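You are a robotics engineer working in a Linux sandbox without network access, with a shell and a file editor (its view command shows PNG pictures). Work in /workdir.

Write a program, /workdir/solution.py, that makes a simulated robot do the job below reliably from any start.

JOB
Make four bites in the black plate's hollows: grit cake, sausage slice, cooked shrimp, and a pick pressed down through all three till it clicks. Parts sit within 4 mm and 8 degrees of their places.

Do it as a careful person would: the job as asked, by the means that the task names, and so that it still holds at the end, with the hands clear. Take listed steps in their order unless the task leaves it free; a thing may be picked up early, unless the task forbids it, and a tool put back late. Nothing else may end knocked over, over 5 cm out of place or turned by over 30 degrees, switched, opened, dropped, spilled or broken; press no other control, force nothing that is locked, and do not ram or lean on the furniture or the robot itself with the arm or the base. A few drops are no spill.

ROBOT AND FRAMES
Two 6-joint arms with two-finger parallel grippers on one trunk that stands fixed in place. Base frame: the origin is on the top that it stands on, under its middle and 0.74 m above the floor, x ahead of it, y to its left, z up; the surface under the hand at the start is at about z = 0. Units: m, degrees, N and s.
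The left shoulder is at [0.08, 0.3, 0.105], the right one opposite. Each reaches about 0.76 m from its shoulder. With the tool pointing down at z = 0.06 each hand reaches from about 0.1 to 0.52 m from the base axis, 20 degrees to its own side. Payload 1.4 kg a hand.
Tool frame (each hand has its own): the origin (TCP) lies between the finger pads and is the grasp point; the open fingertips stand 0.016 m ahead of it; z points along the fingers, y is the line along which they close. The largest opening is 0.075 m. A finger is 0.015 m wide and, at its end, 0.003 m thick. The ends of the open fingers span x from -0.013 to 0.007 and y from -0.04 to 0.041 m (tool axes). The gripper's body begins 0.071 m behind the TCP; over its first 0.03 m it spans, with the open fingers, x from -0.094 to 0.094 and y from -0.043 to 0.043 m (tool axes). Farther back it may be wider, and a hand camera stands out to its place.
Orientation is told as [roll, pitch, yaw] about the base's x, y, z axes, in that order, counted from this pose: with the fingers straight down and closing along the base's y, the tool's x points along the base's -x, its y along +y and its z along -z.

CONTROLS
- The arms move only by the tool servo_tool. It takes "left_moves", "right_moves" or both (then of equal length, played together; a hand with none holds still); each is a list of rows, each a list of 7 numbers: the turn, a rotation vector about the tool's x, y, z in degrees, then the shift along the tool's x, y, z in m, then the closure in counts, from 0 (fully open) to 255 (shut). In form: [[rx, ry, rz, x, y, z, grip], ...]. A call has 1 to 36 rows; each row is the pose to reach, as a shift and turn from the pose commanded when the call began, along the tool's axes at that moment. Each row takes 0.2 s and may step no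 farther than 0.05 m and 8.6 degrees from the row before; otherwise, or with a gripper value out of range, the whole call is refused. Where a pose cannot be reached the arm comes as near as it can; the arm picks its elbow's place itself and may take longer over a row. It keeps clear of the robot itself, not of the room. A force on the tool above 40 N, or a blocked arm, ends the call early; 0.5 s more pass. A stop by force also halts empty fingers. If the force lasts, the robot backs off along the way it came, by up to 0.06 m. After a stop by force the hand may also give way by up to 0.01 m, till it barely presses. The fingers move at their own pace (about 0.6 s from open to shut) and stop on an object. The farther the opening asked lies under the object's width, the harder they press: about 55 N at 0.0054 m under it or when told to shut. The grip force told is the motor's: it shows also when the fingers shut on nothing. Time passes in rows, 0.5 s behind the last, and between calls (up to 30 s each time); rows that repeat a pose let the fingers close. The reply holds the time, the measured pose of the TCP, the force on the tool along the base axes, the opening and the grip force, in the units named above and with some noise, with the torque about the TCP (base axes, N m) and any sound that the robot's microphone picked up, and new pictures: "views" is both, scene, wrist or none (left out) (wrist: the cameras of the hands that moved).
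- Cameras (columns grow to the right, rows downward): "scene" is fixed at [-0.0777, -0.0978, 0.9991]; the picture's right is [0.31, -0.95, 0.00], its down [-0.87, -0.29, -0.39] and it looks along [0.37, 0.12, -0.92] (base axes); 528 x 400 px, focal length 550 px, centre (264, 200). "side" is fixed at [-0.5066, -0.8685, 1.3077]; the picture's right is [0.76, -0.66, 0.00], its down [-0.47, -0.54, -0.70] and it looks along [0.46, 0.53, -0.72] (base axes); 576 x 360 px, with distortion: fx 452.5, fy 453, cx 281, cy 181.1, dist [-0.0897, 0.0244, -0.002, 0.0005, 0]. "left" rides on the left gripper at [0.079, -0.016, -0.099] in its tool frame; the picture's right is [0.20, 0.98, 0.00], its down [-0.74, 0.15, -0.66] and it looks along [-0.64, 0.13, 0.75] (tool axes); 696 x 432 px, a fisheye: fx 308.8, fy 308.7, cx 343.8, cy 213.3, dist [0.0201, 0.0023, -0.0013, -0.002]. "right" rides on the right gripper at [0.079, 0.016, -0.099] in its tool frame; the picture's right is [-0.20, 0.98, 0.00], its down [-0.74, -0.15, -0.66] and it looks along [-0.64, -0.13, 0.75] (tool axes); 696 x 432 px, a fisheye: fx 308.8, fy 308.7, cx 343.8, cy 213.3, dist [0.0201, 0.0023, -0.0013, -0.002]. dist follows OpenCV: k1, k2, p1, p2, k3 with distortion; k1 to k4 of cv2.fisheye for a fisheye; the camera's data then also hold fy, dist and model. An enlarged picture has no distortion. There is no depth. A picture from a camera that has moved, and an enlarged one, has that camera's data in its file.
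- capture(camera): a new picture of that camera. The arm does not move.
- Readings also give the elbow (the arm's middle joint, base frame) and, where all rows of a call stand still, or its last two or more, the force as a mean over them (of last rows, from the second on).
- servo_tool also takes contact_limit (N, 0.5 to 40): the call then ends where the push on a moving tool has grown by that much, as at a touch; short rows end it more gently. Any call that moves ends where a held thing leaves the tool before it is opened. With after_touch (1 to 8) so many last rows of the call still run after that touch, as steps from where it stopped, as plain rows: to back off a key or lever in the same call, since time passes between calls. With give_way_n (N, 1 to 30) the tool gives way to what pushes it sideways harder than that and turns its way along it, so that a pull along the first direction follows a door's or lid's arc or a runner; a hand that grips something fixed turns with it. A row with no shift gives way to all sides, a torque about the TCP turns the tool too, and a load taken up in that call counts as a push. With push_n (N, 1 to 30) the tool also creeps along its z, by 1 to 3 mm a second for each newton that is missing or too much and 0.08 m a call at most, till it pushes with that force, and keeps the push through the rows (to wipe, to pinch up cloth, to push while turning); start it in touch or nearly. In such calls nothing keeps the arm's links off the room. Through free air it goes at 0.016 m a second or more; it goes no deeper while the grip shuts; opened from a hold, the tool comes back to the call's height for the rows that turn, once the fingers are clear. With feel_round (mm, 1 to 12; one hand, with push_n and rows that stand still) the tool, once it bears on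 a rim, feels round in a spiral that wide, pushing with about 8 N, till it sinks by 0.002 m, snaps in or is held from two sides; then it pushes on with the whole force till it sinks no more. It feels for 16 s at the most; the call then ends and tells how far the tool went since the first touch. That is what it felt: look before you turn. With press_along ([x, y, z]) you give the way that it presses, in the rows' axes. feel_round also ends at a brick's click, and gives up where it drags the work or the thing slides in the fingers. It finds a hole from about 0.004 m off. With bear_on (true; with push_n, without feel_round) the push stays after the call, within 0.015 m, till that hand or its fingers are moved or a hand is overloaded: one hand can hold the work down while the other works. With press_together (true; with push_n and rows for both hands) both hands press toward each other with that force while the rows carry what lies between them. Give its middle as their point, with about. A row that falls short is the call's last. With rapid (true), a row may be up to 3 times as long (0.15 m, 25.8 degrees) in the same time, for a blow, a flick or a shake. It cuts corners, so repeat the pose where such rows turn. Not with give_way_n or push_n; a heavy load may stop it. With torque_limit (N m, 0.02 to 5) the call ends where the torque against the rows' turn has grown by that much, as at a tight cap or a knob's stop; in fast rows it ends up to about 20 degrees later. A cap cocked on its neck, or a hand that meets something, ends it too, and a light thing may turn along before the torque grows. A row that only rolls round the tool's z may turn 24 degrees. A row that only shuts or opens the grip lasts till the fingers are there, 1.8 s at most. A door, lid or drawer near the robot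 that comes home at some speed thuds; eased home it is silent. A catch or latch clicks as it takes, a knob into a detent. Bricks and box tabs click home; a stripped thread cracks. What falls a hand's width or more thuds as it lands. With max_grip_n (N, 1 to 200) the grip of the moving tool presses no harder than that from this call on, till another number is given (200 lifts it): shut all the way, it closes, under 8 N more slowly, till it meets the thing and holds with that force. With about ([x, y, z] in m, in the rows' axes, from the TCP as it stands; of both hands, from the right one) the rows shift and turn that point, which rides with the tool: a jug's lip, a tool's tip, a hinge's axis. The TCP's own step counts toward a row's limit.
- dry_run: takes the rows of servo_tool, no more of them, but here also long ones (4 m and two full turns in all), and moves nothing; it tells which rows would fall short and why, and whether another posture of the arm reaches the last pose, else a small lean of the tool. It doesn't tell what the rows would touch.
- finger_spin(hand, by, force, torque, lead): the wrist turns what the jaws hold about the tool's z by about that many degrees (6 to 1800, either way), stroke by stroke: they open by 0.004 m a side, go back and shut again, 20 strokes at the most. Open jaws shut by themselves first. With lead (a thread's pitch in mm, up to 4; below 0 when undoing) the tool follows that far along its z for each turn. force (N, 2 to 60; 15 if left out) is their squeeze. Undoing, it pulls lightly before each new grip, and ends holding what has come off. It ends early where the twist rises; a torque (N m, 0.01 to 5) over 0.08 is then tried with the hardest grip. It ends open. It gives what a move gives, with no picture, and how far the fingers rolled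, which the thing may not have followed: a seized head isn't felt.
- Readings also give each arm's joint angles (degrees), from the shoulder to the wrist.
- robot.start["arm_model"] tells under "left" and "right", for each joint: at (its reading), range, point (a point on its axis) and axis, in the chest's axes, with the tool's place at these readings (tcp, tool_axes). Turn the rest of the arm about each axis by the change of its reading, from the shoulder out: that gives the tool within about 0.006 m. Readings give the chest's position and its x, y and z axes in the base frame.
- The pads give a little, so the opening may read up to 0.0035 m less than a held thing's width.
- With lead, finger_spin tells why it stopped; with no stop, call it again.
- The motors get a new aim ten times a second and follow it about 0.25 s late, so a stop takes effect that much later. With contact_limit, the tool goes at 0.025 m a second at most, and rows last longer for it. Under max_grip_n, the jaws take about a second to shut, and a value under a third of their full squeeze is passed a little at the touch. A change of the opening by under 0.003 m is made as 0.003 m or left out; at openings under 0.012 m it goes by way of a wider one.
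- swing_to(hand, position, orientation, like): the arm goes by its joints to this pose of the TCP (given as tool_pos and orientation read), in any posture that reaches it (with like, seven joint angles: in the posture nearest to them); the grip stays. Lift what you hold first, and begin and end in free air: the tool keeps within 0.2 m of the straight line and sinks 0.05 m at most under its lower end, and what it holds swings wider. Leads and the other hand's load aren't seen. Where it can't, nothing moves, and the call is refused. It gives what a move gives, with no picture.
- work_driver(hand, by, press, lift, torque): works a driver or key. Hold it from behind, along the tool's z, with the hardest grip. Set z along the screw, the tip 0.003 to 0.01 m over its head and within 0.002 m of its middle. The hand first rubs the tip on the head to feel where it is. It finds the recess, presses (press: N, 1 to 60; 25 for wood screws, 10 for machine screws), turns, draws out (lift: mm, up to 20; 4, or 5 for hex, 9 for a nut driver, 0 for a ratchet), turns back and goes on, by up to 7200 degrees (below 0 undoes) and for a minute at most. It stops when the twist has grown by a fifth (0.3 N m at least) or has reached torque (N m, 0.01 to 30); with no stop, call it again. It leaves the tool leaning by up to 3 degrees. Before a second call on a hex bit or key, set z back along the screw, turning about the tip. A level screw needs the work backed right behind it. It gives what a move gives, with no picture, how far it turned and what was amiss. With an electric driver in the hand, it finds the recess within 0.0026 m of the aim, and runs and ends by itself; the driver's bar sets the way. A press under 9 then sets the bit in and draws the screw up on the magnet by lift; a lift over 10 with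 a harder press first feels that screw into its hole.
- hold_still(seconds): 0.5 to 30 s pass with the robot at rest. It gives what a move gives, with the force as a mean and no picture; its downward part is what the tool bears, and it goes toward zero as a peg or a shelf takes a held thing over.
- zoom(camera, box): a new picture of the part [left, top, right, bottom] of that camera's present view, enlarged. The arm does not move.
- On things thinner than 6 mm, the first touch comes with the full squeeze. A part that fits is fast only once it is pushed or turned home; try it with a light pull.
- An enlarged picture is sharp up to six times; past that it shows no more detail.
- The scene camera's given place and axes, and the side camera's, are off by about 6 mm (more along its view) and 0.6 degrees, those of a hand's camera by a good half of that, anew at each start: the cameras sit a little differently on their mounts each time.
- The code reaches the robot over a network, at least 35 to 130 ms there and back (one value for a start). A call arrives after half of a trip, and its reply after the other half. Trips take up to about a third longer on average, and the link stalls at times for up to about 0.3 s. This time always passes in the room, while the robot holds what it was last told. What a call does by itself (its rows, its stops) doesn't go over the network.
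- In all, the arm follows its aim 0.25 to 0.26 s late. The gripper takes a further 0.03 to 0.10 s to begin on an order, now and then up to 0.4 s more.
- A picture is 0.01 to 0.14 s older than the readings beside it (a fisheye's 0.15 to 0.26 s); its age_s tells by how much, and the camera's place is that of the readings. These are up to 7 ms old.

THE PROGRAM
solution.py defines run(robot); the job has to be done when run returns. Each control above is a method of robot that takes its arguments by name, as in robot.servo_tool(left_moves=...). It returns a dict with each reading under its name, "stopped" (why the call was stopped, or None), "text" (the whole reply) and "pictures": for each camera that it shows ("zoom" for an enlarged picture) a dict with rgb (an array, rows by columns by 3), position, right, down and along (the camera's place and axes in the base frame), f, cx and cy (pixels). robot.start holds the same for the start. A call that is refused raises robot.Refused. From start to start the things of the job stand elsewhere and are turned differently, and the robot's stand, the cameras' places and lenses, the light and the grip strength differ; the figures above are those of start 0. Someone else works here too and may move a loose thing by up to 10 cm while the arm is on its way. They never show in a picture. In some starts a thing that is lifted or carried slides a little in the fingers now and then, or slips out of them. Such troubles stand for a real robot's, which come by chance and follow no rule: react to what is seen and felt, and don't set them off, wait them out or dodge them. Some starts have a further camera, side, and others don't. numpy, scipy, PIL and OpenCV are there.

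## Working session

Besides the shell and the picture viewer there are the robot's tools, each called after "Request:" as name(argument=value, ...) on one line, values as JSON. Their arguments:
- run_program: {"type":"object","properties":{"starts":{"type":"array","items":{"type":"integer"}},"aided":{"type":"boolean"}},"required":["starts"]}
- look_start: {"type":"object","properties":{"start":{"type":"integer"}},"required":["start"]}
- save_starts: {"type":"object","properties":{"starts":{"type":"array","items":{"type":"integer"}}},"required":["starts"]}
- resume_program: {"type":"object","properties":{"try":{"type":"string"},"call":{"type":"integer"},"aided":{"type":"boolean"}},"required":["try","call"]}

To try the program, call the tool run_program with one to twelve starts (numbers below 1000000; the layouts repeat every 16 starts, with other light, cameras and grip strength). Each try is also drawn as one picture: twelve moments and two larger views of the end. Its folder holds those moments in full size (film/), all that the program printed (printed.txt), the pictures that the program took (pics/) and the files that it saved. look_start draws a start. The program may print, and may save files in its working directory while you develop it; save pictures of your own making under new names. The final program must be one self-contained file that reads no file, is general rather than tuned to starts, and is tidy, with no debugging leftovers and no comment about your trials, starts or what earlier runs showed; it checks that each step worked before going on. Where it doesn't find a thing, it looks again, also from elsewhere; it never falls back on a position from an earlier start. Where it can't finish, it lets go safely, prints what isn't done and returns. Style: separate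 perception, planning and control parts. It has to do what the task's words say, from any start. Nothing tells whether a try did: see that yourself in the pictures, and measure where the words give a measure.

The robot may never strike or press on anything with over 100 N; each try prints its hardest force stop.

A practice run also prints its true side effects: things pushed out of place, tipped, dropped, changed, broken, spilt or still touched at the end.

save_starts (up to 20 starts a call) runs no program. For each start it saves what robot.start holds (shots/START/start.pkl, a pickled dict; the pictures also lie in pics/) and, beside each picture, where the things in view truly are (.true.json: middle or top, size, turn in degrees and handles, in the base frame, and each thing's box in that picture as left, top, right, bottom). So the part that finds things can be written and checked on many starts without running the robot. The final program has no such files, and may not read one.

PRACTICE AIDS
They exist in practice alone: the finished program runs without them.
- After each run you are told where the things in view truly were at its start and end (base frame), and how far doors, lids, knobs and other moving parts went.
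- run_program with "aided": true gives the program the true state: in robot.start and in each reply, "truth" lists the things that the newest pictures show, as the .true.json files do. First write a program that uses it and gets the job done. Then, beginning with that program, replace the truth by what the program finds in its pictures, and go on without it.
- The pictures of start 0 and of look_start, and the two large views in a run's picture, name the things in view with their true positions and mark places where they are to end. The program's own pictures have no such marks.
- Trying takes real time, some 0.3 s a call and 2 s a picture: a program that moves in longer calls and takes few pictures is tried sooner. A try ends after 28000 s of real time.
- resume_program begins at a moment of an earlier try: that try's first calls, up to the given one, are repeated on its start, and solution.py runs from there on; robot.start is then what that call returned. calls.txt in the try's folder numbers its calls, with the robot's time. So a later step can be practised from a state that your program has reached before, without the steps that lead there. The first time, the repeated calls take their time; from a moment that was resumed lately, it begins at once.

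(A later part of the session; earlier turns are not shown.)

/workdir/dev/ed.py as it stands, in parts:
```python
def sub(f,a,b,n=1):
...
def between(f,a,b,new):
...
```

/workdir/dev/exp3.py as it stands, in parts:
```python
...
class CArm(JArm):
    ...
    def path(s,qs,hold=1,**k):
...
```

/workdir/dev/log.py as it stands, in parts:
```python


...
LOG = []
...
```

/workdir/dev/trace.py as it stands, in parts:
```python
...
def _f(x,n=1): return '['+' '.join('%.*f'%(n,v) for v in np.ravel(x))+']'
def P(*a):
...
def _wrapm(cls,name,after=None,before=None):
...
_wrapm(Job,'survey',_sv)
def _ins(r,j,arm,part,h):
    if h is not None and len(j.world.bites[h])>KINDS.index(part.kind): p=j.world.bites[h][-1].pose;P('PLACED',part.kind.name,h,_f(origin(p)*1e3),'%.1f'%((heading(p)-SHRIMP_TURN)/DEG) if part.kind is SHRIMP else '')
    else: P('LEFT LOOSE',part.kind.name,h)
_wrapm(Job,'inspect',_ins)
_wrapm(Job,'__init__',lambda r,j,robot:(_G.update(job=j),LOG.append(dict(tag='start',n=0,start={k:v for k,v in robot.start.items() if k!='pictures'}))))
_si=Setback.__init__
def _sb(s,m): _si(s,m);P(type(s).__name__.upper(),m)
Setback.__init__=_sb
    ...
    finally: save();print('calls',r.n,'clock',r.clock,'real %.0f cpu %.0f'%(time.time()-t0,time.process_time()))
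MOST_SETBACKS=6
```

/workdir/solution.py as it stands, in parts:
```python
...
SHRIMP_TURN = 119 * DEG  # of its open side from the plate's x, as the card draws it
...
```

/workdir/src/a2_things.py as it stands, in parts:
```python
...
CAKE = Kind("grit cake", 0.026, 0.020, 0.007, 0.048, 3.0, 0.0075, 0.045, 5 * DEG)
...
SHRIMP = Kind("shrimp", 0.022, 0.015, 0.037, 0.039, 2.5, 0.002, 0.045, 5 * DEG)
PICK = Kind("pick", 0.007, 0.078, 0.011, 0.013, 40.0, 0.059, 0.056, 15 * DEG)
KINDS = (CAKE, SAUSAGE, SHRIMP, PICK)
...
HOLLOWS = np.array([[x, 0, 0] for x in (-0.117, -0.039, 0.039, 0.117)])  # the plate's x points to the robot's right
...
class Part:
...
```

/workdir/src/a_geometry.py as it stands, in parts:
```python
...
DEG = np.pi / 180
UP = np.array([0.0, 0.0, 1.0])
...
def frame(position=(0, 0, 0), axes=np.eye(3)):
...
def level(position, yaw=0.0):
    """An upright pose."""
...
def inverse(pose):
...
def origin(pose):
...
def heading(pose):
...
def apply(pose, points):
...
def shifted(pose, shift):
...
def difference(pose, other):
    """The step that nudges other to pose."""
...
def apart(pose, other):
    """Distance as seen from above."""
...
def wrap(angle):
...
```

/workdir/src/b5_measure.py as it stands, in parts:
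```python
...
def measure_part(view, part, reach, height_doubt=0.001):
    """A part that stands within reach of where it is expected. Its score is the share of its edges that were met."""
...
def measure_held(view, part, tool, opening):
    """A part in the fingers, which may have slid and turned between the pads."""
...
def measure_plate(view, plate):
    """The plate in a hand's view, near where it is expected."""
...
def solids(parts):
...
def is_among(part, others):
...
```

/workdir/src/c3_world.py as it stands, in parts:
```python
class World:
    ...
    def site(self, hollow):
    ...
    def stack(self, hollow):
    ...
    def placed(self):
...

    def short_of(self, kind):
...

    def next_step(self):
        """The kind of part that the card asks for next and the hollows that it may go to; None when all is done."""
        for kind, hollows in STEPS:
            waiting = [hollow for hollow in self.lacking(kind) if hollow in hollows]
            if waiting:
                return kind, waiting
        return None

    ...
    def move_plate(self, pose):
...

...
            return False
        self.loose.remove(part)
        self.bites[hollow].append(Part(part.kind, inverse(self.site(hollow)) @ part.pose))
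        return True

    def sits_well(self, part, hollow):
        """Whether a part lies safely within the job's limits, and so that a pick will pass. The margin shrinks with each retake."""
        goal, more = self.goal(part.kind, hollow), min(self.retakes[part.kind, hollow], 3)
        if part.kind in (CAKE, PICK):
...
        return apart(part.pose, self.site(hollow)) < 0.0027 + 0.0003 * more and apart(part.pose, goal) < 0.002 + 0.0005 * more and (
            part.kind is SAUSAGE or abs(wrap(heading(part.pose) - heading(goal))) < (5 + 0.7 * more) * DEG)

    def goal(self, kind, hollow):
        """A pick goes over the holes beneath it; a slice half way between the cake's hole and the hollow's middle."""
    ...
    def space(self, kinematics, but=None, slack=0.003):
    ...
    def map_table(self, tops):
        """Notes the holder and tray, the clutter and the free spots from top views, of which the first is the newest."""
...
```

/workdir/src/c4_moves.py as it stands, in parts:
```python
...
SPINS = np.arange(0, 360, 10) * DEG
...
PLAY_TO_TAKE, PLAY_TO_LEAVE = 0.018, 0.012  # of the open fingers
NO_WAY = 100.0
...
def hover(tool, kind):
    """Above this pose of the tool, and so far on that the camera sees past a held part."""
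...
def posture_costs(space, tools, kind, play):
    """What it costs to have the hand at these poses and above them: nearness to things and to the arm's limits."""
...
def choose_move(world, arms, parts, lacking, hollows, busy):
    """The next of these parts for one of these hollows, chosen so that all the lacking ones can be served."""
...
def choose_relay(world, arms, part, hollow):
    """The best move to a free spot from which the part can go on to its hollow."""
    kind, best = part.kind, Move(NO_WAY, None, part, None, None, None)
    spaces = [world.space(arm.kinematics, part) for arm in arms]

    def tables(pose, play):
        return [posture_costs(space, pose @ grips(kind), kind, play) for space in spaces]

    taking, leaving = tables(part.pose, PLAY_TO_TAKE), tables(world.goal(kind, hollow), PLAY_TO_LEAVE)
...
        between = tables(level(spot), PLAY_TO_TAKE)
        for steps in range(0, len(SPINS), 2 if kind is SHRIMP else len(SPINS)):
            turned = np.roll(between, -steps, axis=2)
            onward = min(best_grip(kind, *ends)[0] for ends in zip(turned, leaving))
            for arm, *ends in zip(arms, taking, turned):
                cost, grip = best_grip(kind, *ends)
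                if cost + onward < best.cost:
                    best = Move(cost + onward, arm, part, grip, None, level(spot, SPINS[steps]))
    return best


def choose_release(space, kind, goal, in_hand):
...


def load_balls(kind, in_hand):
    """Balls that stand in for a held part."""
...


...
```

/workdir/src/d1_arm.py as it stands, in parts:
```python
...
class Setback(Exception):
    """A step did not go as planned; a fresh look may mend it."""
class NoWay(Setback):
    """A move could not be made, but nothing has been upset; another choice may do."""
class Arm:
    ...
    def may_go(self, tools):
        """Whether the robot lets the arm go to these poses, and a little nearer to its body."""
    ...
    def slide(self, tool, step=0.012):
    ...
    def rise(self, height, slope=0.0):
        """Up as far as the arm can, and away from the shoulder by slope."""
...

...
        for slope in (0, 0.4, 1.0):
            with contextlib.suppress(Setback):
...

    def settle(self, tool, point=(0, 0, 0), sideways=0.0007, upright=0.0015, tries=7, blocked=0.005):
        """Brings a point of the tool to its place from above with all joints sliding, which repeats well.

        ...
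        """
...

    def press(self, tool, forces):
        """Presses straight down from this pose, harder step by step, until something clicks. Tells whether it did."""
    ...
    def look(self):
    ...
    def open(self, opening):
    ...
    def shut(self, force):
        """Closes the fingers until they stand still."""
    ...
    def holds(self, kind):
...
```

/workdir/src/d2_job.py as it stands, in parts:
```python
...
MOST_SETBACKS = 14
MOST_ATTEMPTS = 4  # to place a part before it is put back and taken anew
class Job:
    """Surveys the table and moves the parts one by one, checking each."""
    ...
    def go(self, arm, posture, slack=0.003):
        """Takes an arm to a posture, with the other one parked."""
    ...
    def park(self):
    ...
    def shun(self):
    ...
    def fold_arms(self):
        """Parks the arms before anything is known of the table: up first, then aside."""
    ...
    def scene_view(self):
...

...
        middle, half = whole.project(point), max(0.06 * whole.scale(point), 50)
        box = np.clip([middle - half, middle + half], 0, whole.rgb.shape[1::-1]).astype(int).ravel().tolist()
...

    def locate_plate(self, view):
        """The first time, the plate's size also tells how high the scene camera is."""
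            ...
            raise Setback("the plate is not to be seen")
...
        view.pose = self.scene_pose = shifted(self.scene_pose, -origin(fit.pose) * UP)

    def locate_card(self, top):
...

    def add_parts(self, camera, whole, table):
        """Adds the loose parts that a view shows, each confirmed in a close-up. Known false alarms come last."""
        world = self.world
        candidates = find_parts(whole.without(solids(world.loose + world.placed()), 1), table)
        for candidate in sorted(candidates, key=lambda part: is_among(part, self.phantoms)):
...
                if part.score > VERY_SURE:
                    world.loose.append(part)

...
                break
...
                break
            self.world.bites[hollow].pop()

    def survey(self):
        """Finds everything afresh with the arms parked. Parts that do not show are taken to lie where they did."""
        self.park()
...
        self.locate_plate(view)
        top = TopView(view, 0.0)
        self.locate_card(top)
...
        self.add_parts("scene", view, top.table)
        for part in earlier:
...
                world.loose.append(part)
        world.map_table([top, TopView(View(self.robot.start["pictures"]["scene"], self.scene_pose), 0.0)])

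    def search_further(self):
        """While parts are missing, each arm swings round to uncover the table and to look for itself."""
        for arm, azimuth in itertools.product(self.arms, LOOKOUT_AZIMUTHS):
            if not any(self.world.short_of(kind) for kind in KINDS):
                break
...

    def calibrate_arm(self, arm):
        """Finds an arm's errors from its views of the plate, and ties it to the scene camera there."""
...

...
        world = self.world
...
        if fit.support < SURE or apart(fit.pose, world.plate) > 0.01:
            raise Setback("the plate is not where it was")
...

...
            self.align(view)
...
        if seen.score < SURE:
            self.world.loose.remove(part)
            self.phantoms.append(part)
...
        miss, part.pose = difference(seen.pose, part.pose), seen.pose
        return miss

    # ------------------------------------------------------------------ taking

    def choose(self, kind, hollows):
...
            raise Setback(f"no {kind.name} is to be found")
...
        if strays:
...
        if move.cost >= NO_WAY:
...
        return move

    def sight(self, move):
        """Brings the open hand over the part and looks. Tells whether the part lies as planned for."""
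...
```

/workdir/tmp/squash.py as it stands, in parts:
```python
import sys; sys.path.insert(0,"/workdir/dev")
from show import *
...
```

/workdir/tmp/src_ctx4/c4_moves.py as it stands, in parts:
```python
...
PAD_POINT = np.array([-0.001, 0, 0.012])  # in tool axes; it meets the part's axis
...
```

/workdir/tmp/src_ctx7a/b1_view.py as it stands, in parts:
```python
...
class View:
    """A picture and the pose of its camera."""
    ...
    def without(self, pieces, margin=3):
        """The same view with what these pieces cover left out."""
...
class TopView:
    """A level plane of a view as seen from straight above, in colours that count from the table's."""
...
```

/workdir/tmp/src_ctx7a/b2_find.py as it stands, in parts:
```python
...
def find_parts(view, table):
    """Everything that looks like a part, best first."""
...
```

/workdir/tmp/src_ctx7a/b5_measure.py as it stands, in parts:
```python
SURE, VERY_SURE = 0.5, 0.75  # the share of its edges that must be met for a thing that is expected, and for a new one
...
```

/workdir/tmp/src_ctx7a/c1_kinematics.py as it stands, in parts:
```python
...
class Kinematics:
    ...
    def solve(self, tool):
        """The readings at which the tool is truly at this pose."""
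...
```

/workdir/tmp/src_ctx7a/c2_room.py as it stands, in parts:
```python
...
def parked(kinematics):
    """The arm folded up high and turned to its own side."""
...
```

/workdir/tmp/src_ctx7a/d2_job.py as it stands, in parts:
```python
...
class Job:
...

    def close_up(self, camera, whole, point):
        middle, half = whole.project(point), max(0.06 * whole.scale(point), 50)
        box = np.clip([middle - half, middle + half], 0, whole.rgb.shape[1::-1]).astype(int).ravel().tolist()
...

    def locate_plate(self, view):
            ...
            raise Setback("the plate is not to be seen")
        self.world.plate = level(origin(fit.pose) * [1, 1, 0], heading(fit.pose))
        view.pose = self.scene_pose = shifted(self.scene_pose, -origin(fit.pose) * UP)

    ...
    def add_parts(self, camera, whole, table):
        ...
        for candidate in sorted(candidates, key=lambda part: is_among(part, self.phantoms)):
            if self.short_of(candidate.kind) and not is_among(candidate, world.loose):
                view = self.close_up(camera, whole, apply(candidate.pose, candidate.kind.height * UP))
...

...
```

```bash
cd /workdir && cp src/d2_job.py tmp/d2_job_old.py && cat > tmp/edit1.py <<'EOF'
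import sys; sys.path.insert(0,"/workdir/dev")
from ed import *
f='/workdir/src/d2_job.py'
s=open(f).read()
head=s[:s.index("    def add_parts(")]
calib=s[s.index("    def search_further("):s.index("    # ------------------------------------------------------------------ taking")]
head=head.replace("""        self.world.plate = level(origin(fit.pose) * [1, 1, 0], heading(fit.pose))
""","""        self.world.move_plate(level(origin(fit.pose) * [1, 1, 0], heading(fit.pose)))
""").replace("""    def close_up(self, camera, whole, point):
        middle, half""","""    def close_up(self, camera, whole, part):
        point = apply(part.pose, part.kind.height * UP)
        middle, half""")
mid='''    def add_parts(self, camera, whole, table):
        """Adds the loose parts that a view shows, each confirmed in a close-up. Known false alarms come last."""
        world = self.world
        candidates = find_parts(whole.without(solids(world.loose + world.placed()), 1), table)
        for candidate in sorted(candidates, key=lambda part: is_among(part, self.phantoms)):
            if world.short_of(candidate.kind) and not is_among(candidate, world.loose):
                part = measure_part(self.close_up(camera, whole, candidate), candidate, 0.008)
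                if part.score > VERY_SURE:
                    world.loose.append(part)

    def review_bite(self, whole, hollow):
        """Strikes off the parts of a bite that no longer show there, unless a loose part covers them."""
        for part in reversed(self.world.stack(hollow)):
            if any(apart(part.pose, stray.pose) < 0.04 for stray in self.world.strays()):
                break
            if measure_part(self.close_up("scene", whole, part), part, 0.004, 0.0002).score > SURE:
                break
            self.world.bites[hollow].pop()

    def survey(self):
        """Finds everything afresh with the arms parked. Parts that do not show are taken to lie where they did."""
        self.park()
        world, view = self.world, self.scene_view()
        self.locate_plate(view)
        top = TopView(view, 0.0)
        self.locate_card(top)
        earlier, world.loose = world.loose, world.strays()
        for hollow in range(len(HOLLOWS)):
            self.review_bite(view, hollow)
        self.add_parts("scene", view, top.table)
        for part in earlier:
            if world.short_of(part.kind) and not is_among(part, world.loose):
                world.loose.append(part)
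        world.map_table([top, TopView(View(self.robot.start["pictures"]["scene"], self.scene_pose), 0.0)])

'''
calib=calib.replace("self.short_of(","self.world.short_of(")
tail='''    def align(self, view):
        """Puts the plate where a hand's view shows it."""
        world = self.world
        fit = measure_plate(view.without(solids(world.loose + world.placed()), 8), world.plate)
        if fit.support < SURE or apart(fit.pose, world.plate) > 0.01:
            raise Setback("the plate is not where it was")
        world.move_plate(level(origin(fit.pose), heading(fit.pose)))

    def find_again(self, arm, part, reach):
        """Measures a loose part under the hand; on the plate, that tells its height. Returns how far off it was."""
        view, on_plate = arm.look(), self.world.on_plate(part)
        if on_plate:
            self.align(view)
        seen = measure_part(view, part, reach, 0.0002 if on_plate else 0.001)
        if seen.score < SURE:
            self.world.loose.remove(part)
            self.phantoms.append(part)
            raise Setback(f"a {part.kind.name} is no longer where it was")
        miss, part.pose = difference(seen.pose, part.pose), seen.pose
        return miss

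    # ------------------------------------------------------------------ taking

    def choose(self, kind, hollows):
        """The next move towards this step. What lies astray on the plate comes first."""
        world, strays = self.world, self.world.strays()
        parts = strays[:1] or [part for part in world.loose if part.kind is kind]
        if not parts:
            raise Setback(f"no {kind.name} is to be found")
        lacking = world.lacking(parts[0].kind)[:len(parts)]
        if strays:
            lacking = [min(hollows, key=lambda hollow: apart(world.site(hollow), parts[0].pose))]
        move = choose_move(world, self.arms, parts, lacking, hollows, self.busy)
        if move.cost >= NO_WAY or move.part.kind is not kind or len(strays) > 1:
            move = choose_relay(world, self.arms, move.part, move.hollow)
        if move.cost >= NO_WAY:
            raise Setback(f"a {move.part.kind.name} lies out of reach")
        return move

    def sight(self, move):
        """Brings the open hand over the part and looks. Tells whether the part lies as planned for."""
        arm, part, kind = move.arm, move.part, move.part.kind
        if self.busy is not arm:
            self.park()
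        arm.open(kind.width + PLAY_TO_TAKE)
        self.go(arm, arm.kinematics.solve(hover(part.pose @ move.grip, kind)))
        miss = self.find_again(arm, part, 0.02)
        return np.linalg.norm(miss[:2]) < 0.009 and abs(miss[5]) < 10 * DEG

    def take(self, move):
        arm, part, kind = move.arm, move.part, move.part.kind
        tool = shifted(part.pose @ move.grip, 0.0007 * self.world.on_plate(part) * UP)
        if not arm.may_go([shifted(tool, kind.lift * UP), tool]):
            raise NoWay(f"the {arm.name} arm would meet the robot's body")
        for height, within in ((0.005, 0.002), (0, 0.001)):
            miss = arm.settle(shifted(tool, height * UP), PAD_POINT, within, within)
            if np.linalg.norm(miss[:3]) > 0.004:
                raise Setback(f"the fingers did not get round a {kind.name}")
        arm.shut(kind.force)
        if not arm.holds(kind):
            arm.open(kind.width + PLAY_TO_TAKE)
            raise Setback(f"the fingers did not close on a {kind.name}")
        self.world.loose.remove(part)
        off_middle = (origin(inverse(arm.tool) @ part.pose) - origin(inverse(move.grip)))[1]
        self.move, self.in_hand = move, frame([0, -off_middle, 0]) @ inverse(arm.tool) @ part.pose
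        self.came_from, self.attempts, tool = part.pose, 0, arm.tool
        arm.rise(kind.lift)
        self.check_load()
        if kind is PICK:
            self.came_from = level([*origin(tool @ self.in_hand)[:2], origin(part.pose)[2]])

    def check_load(self):
        """Measures how the held part sits in the fingers, and returns the rest of that view."""
        arm, kind = self.move.arm, self.move.part.kind
        if arm.empty:
            raise Setback(f"the {kind.name} has left the fingers")
        view = arm.look()
        held = measure_held(view, Part(kind, arm.tool @ self.in_hand), arm.tool, arm.opening)
        if arm.holds(kind) and held.score > 0.8 * SURE:
            self.in_hand = inverse(arm.tool) @ held.pose
        elif self.move.spot is not self.came_from:
            self.turn_back()
            raise NoWay(f"the {kind.name} sits askew in the fingers")
        return view.without(solids([held]), 5)

    def turn_back(self):
        """The held part is to go back to where it came from."""
        self.move = self.move._replace(hollow=None, spot=self.came_from)

    # ------------------------------------------------------------------ placing

    def target(self):
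        move = self.move
        return move.spot if move.hollow is None else self.world.goal(move.part.kind, move.hollow)

    def check_bite(self, view, hollow):
        """The top part of a bite must still sit well; else it has to be placed anew."""
        for part in self.world.stack(hollow)[-1:]:
            seen = measure_part(view, part, 0.012, 0.0002)
            if seen.score < SURE:
                raise Setback(f"the {part.kind.name} of bite {hollow + 1} is not to be seen")
            if apart(seen.pose, part.pose) > 0.003 or abs(wrap(heading(seen.pose) - heading(part.pose))) > 10 * DEG:
                self.world.bites[hollow].pop()
                self.world.loose.append(seen)
                if not self.world.accept(seen, hollow):
                    self.turn_back()
                    raise NoWay(f"the {part.kind.name} of bite {hollow + 1} has moved")

    def bring(self):
        """Carries the held part over its target and looks at both. Returns the pose for the part."""
        arm, kind = self.move.arm, self.move.part.kind
        spin, cost = choose_release(self.world.space(arm.kinematics), kind, self.target(), self.in_hand)
        if np.isinf(cost) and self.move.spot is not self.came_from:
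            self.turn_back()
            raise NoWay(f"the {kind.name} cannot be left as it is held")
        self.go(arm, arm.kinematics.solve(hover(self.target() @ spin @ inverse(self.in_hand), kind)))
        view = self.check_load()
        if self.move.hollow is not None:
            self.align(view)
            self.check_bite(view, self.move.hollow)
        return self.target() @ spin

    def set_down(self, arm, tool):
        miss = arm.settle(shifted(tool, 0.007 * UP), origin(self.in_hand))
        if miss[2] > -0.004:
            arm.settle(shifted(tool, 0.0006 * UP), origin(self.in_hand), 0.0009, 0.003, 5)
        elif self.move.hollow is not None:
            raise Setback(f"something lies under the {self.move.part.kind.name}")

    def thread(self, arm, tool):
        """Leads the pick's tip through the shrimp's curl and down the holes. Tells whether it went in."""
        for height in (0.046, 0.03):
            miss = arm.settle(shifted(tool, height * UP), origin(self.in_hand))
            if np.linalg.norm(miss[:2]) > 0.002 or miss[2] < -0.0033:
                return False
        for height in (0.021, 0.011, 0.005):
            arm.slide(shifted(tool, height * UP), 0.004)
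            if difference(arm.tool, tool)[2] > height + 0.0033:
                return False
        return True

    def set_pick(self, arm, tool):
        """Stands the pick in the holder, or presses it home in a bite."""
        arm.snapped = False
        if not self.thread(arm, tool) or (self.move.hollow is not None and not arm.press(tool, range(3, 31, 3))):
            arm.rise(PICK.lift - difference(arm.tool, tool)[2])
            raise NoWay("the pick did not go home")

    def place(self):
        """Leaves the held part at its target. It counts for a bite if it is then seen to sit well."""
        self.attempts += 1
        if self.attempts > MOST_ATTEMPTS:
            self.turn_back()
        arm, kind, hollow = self.move.arm, self.move.part.kind, self.move.hollow
        part = Part(kind, self.bring())
        tool = part.pose @ inverse(self.in_hand)
        (self.set_pick if kind is PICK else self.set_down)(arm, tool)
        self.move = None
        self.world.loose.append(part)
        if kind is PICK and hollow is not None:
            self.world.accept(part, hollow)
        arm.open(max(arm.opening + 0.002, kind.width) + PLAY_TO_LEAVE)
        arm.rise(kind.lift)
        arm.slide(hover(tool, kind))
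        if part in self.world.loose:
            self.find_again(arm, part, 0.012)
            if hollow is not None:
                self.world.accept(part, hollow)

    # ------------------------------------------------------------------ the whole

    def get_clear(self):
        """Lifts the hand out of the work, and puts back what it still holds."""
        if self.busy:
            self.busy.withdraw(min(origin(self.busy.kinematics.tool(self.last_goal[1]))[2], 0.14))
        if self.move and self.move.arm.empty:
            self.move = None
        if self.move:
            self.turn_back()
            self.place()

    def take_stock(self):
        """Gets clear of the work and finds out how things stand."""
        if self.world.plate is None:
            self.fold_arms()
        self.get_clear()
        self.survey()
        for arm in self.arms:
            if not arm.calibrated:
                self.calibrate_arm(arm)
        self.search_further()

    def build(self):
        for _ in range(3 * len(KINDS) * len(HOLLOWS)):
            try:
                if self.move:
                    self.place()
                elif step := self.world.next_step():
                    move = self.choose(*step)
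                    if self.sight(move):
                        self.take(move)
                else:
                    return
            except NoWay:
                self.shun()

    def work(self):
        """Builds until a survey finds all four bites whole."""
        for _ in range(MOST_SETBACKS):
            try:
                self.take_stock()
                if not self.world.next_step():
                    return
                self.build()
            except Setback as setback:
                print(f"Setback: {setback}.")
                self.shun()
        for _ in range(MOST_ATTEMPTS):
            with contextlib.suppress(Setback):
                self.get_clear()
                return self.park()

    def report(self):
        for hollow, bite in enumerate(self.world.bites):
            lacks = ", ".join(kind.name for kind in KINDS[len(bite):])
            print(f"Bite {hollow + 1}:", f"not done, it lacks: {lacks}." if lacks else "done.")


def run(robot):
    job = Job(robot)
    job.work()
    job.report()
'''
open(f,'w').write(head+mid+calib+tail)

w='/workdir/src/c3_world.py'
between(w,"    def file(self, part, hollow):","    def sits_well(",'''    def accept(self, part, hollow):
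        """A loose part that sits well becomes the top of that bite. Tells whether it did."""
        if not self.sits_well(part, hollow):
            self.retakes[part.kind, hollow] += 1
            return False
        self.loose.remove(part)
        self.bites[hollow].append(Part(part.kind, inverse(self.site(hollow)) @ part.pose))
        return True

''')
sub(w,'''            return apart(part.pose, goal) < (0.0027 if part.kind is CAKE else 0.005) + 0.0004 * more''','''            return apart(part.pose, goal) < 0.0027 + 0.0004 * more''')
sub(w,'''    def next_step(self):''','''    def short_of(self, kind):
        return sum(part.kind is kind for part in self.loose) < len(self.lacking(kind))

    def next_step(self):''')
m='/workdir/src/c4_moves.py'
between(m,"def choose_release(","def load_balls(",'''def choose_release(space, kind, goal, in_hand):
    """The spin of the goal that suits the arm best, if the part is round, and its cost."""
    spins = level([0, 0, 0], SPINS[:1] if kind is SHRIMP else SPINS)
    costs = posture_costs(space, goal @ spins @ inverse(in_hand), kind, PLAY_TO_LEAVE)
    return spins[costs.argmin()], costs.min()


''')
sub(m,"for spot in world.spots + ([] if world.on_plate(part) else [origin(part.pose)]):","for spot in world.spots * (kind is not PICK) + [origin(part.pose)] * (not world.on_plate(part)):")
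a='/workdir/src/d1_arm.py'
between(a,"    def withdraw(","    def settle(",'''    def withdraw(self, height):
        """Up out of the work to this height; outward as well where the way straight up is barred."""
        for slope in (0, 0.4, 1.0):
            with contextlib.suppress(Setback):
                return self.rise(max(height - origin(self.tool)[2], 0.005), slope)

''')
EOF
cat dev/ed.py; python tmp/edit1.py && sed -n 30,75p src/c3_world.py
```

```text
def sub(f,a,b,n=1):
    s=open(f).read(); assert a in s,(f,a); open(f,'w').write(s.replace(a,b,n))
def between(f,a,b,new):
    s=open(f).read();i=s.index(a);j=s.index(b,i) if b else len(s);open(f,'w').write(s[:i]+new+s[j:])
        """The kind of part that the card asks for next and the hollows that it may go to; None when all is done."""
        for kind, hollows in STEPS:
            waiting = [hollow for hollow in self.lacking(kind) if hollow in hollows]
            if waiting:
                return kind, waiting
        return None

    def on_plate(self, part):
        return rounded_box(*origin(inverse(self.plate) @ part.pose)[:2], *PLATE_SIZE[:2] / 2, PLATE_CORNER) < 0

    def strays(self):
        """The loose parts on the plate, topmost first."""
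        return sorted(filter(self.on_plate, self.loose), key=lambda part: -origin(part.pose)[2])

    def move_plate(self, pose):
        for part in self.strays():
            part.pose = pose @ inverse(self.plate) @ part.pose
        self.plate = pose

    def accept(self, part, hollow):
        """A loose part that sits well becomes the top of that bite. Tells whether it did."""
        if not self.sits_well(part, hollow):
            self.retakes[part.kind, hollow] += 1
            return False
        self.loose.remove(part)
        self.bites[hollow].append(Part(part.kind, inverse(self.site(hollow)) @ part.pose))
        return True

    def sits_well(self, part, hollow):
        """Whether a part lies safely within the job's limits, and so that a pick will pass. The margin shrinks with each retake."""
        goal, more = self.goal(part.kind, hollow), min(self.retakes[part.kind, hollow], 3)
        if part.kind in (CAKE, PICK):
            return apart(part.pose, goal) < 0.0027 + 0.0004 * more
        return apart(part.pose, self.site(hollow)) < 0.0027 + 0.0003 * more and apart(part.pose, goal) < 0.002 + 0.0005 * more and (
            part.kind is SAUSAGE or abs(wrap(heading(part.pose) - heading(goal))) < (5 + 0.7 * more) * DEG)

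    def goal(self, kind, hollow):
        """A pick goes over the holes beneath it; a slice half way between the cake's hole and the hollow's middle."""
        holes = [origin(part.pose) for part in self.bites[hollow][:2]]
        marks = {PICK: holes, SAUSAGE: [*holes[:1], UP]}.get(kind) or [UP]
        return self.site(hollow) @ level([*np.mean(marks, axis=0)[:2], kind.seat], SHRIMP_TURN)

    def prisms(self, but=None, slack=0.003):
        """All things on the table but one, those that are less well known taken as wider by slack."""
        card = self.card @ frame(axes=turn([0, CARD_LEAN, 0])) @ frame([0.1, 0, 0])
        prisms = [block(card, 0.2 + 2 * slack, CARD_WIDTH + 2 * slack, CARD_LENGTH),
```

```bash
cd /workdir && cat > tmp/edit2.py <<'EOF'
import sys; sys.path.insert(0,"/workdir/dev")
from ed import *
f='/workdir/dev/trace.py'
between(f,"def _ins(","_wrapm(Job,'__init__'",'''def _acc(r,w,part,h):
    p=inverse(w.site(h))@part.pose
    P('PLACED' if r else 'LEFT LOOSE',part.kind.name,h,_f(origin(p)*1e3),'%.1f'%((heading(p)-SHRIMP_TURN)/DEG) if part.kind is SHRIMP else '')
_wrapm(World,'accept',_acc)
def _gc(j):
    if j.move: P('  get clear holding',j.move.part.kind.name,'opening %.4f'%j.move.arm.opening,'tool',_f(origin(j.move.arm.tool),3))
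_wrapm(Job,'get_clear',None,_gc)
def _tr(r,j):
    for t in _G['r'].truth or []:
        if t['name'] in _KN and (t.get('tilt') or 0)>3: P('  TILTED',t['name'],_f(t['centre'],3),'foot/top',_f(t['foot_top_z'],3),'tilt',t.get('tilt'))
    P('  bites',[len(b) for b in j.world.bites],'strays',[(p.kind.name,_f(origin(p.pose),3)) for p in j.world.strays()])
_wrapm(Job,'survey',_tr)
''')
sub(f,"MOST_SETBACKS=6","MOST_SETBACKS=8")
sub(f,"def _sb(s,m): _si(s,m);P(type(s).__name__.upper(),m)","def _sb(s,m): _si(s,m);P(type(s).__name__.upper(),m.replace('\\n',' ')[:200])")
sub('/workdir/src/c3_world.py',"if part.kind in (CAKE, PICK):","if part.kind in (CAKE, PICK):")
EOF
python tmp/edit2.py && dev/build.sh dev/log.py dev/trace.py && python -c "import ast;ast.parse(open('solution.py').read())" && python -m pyflakes solution.py 2>/dev/null | head
```

```text
(no output)
```

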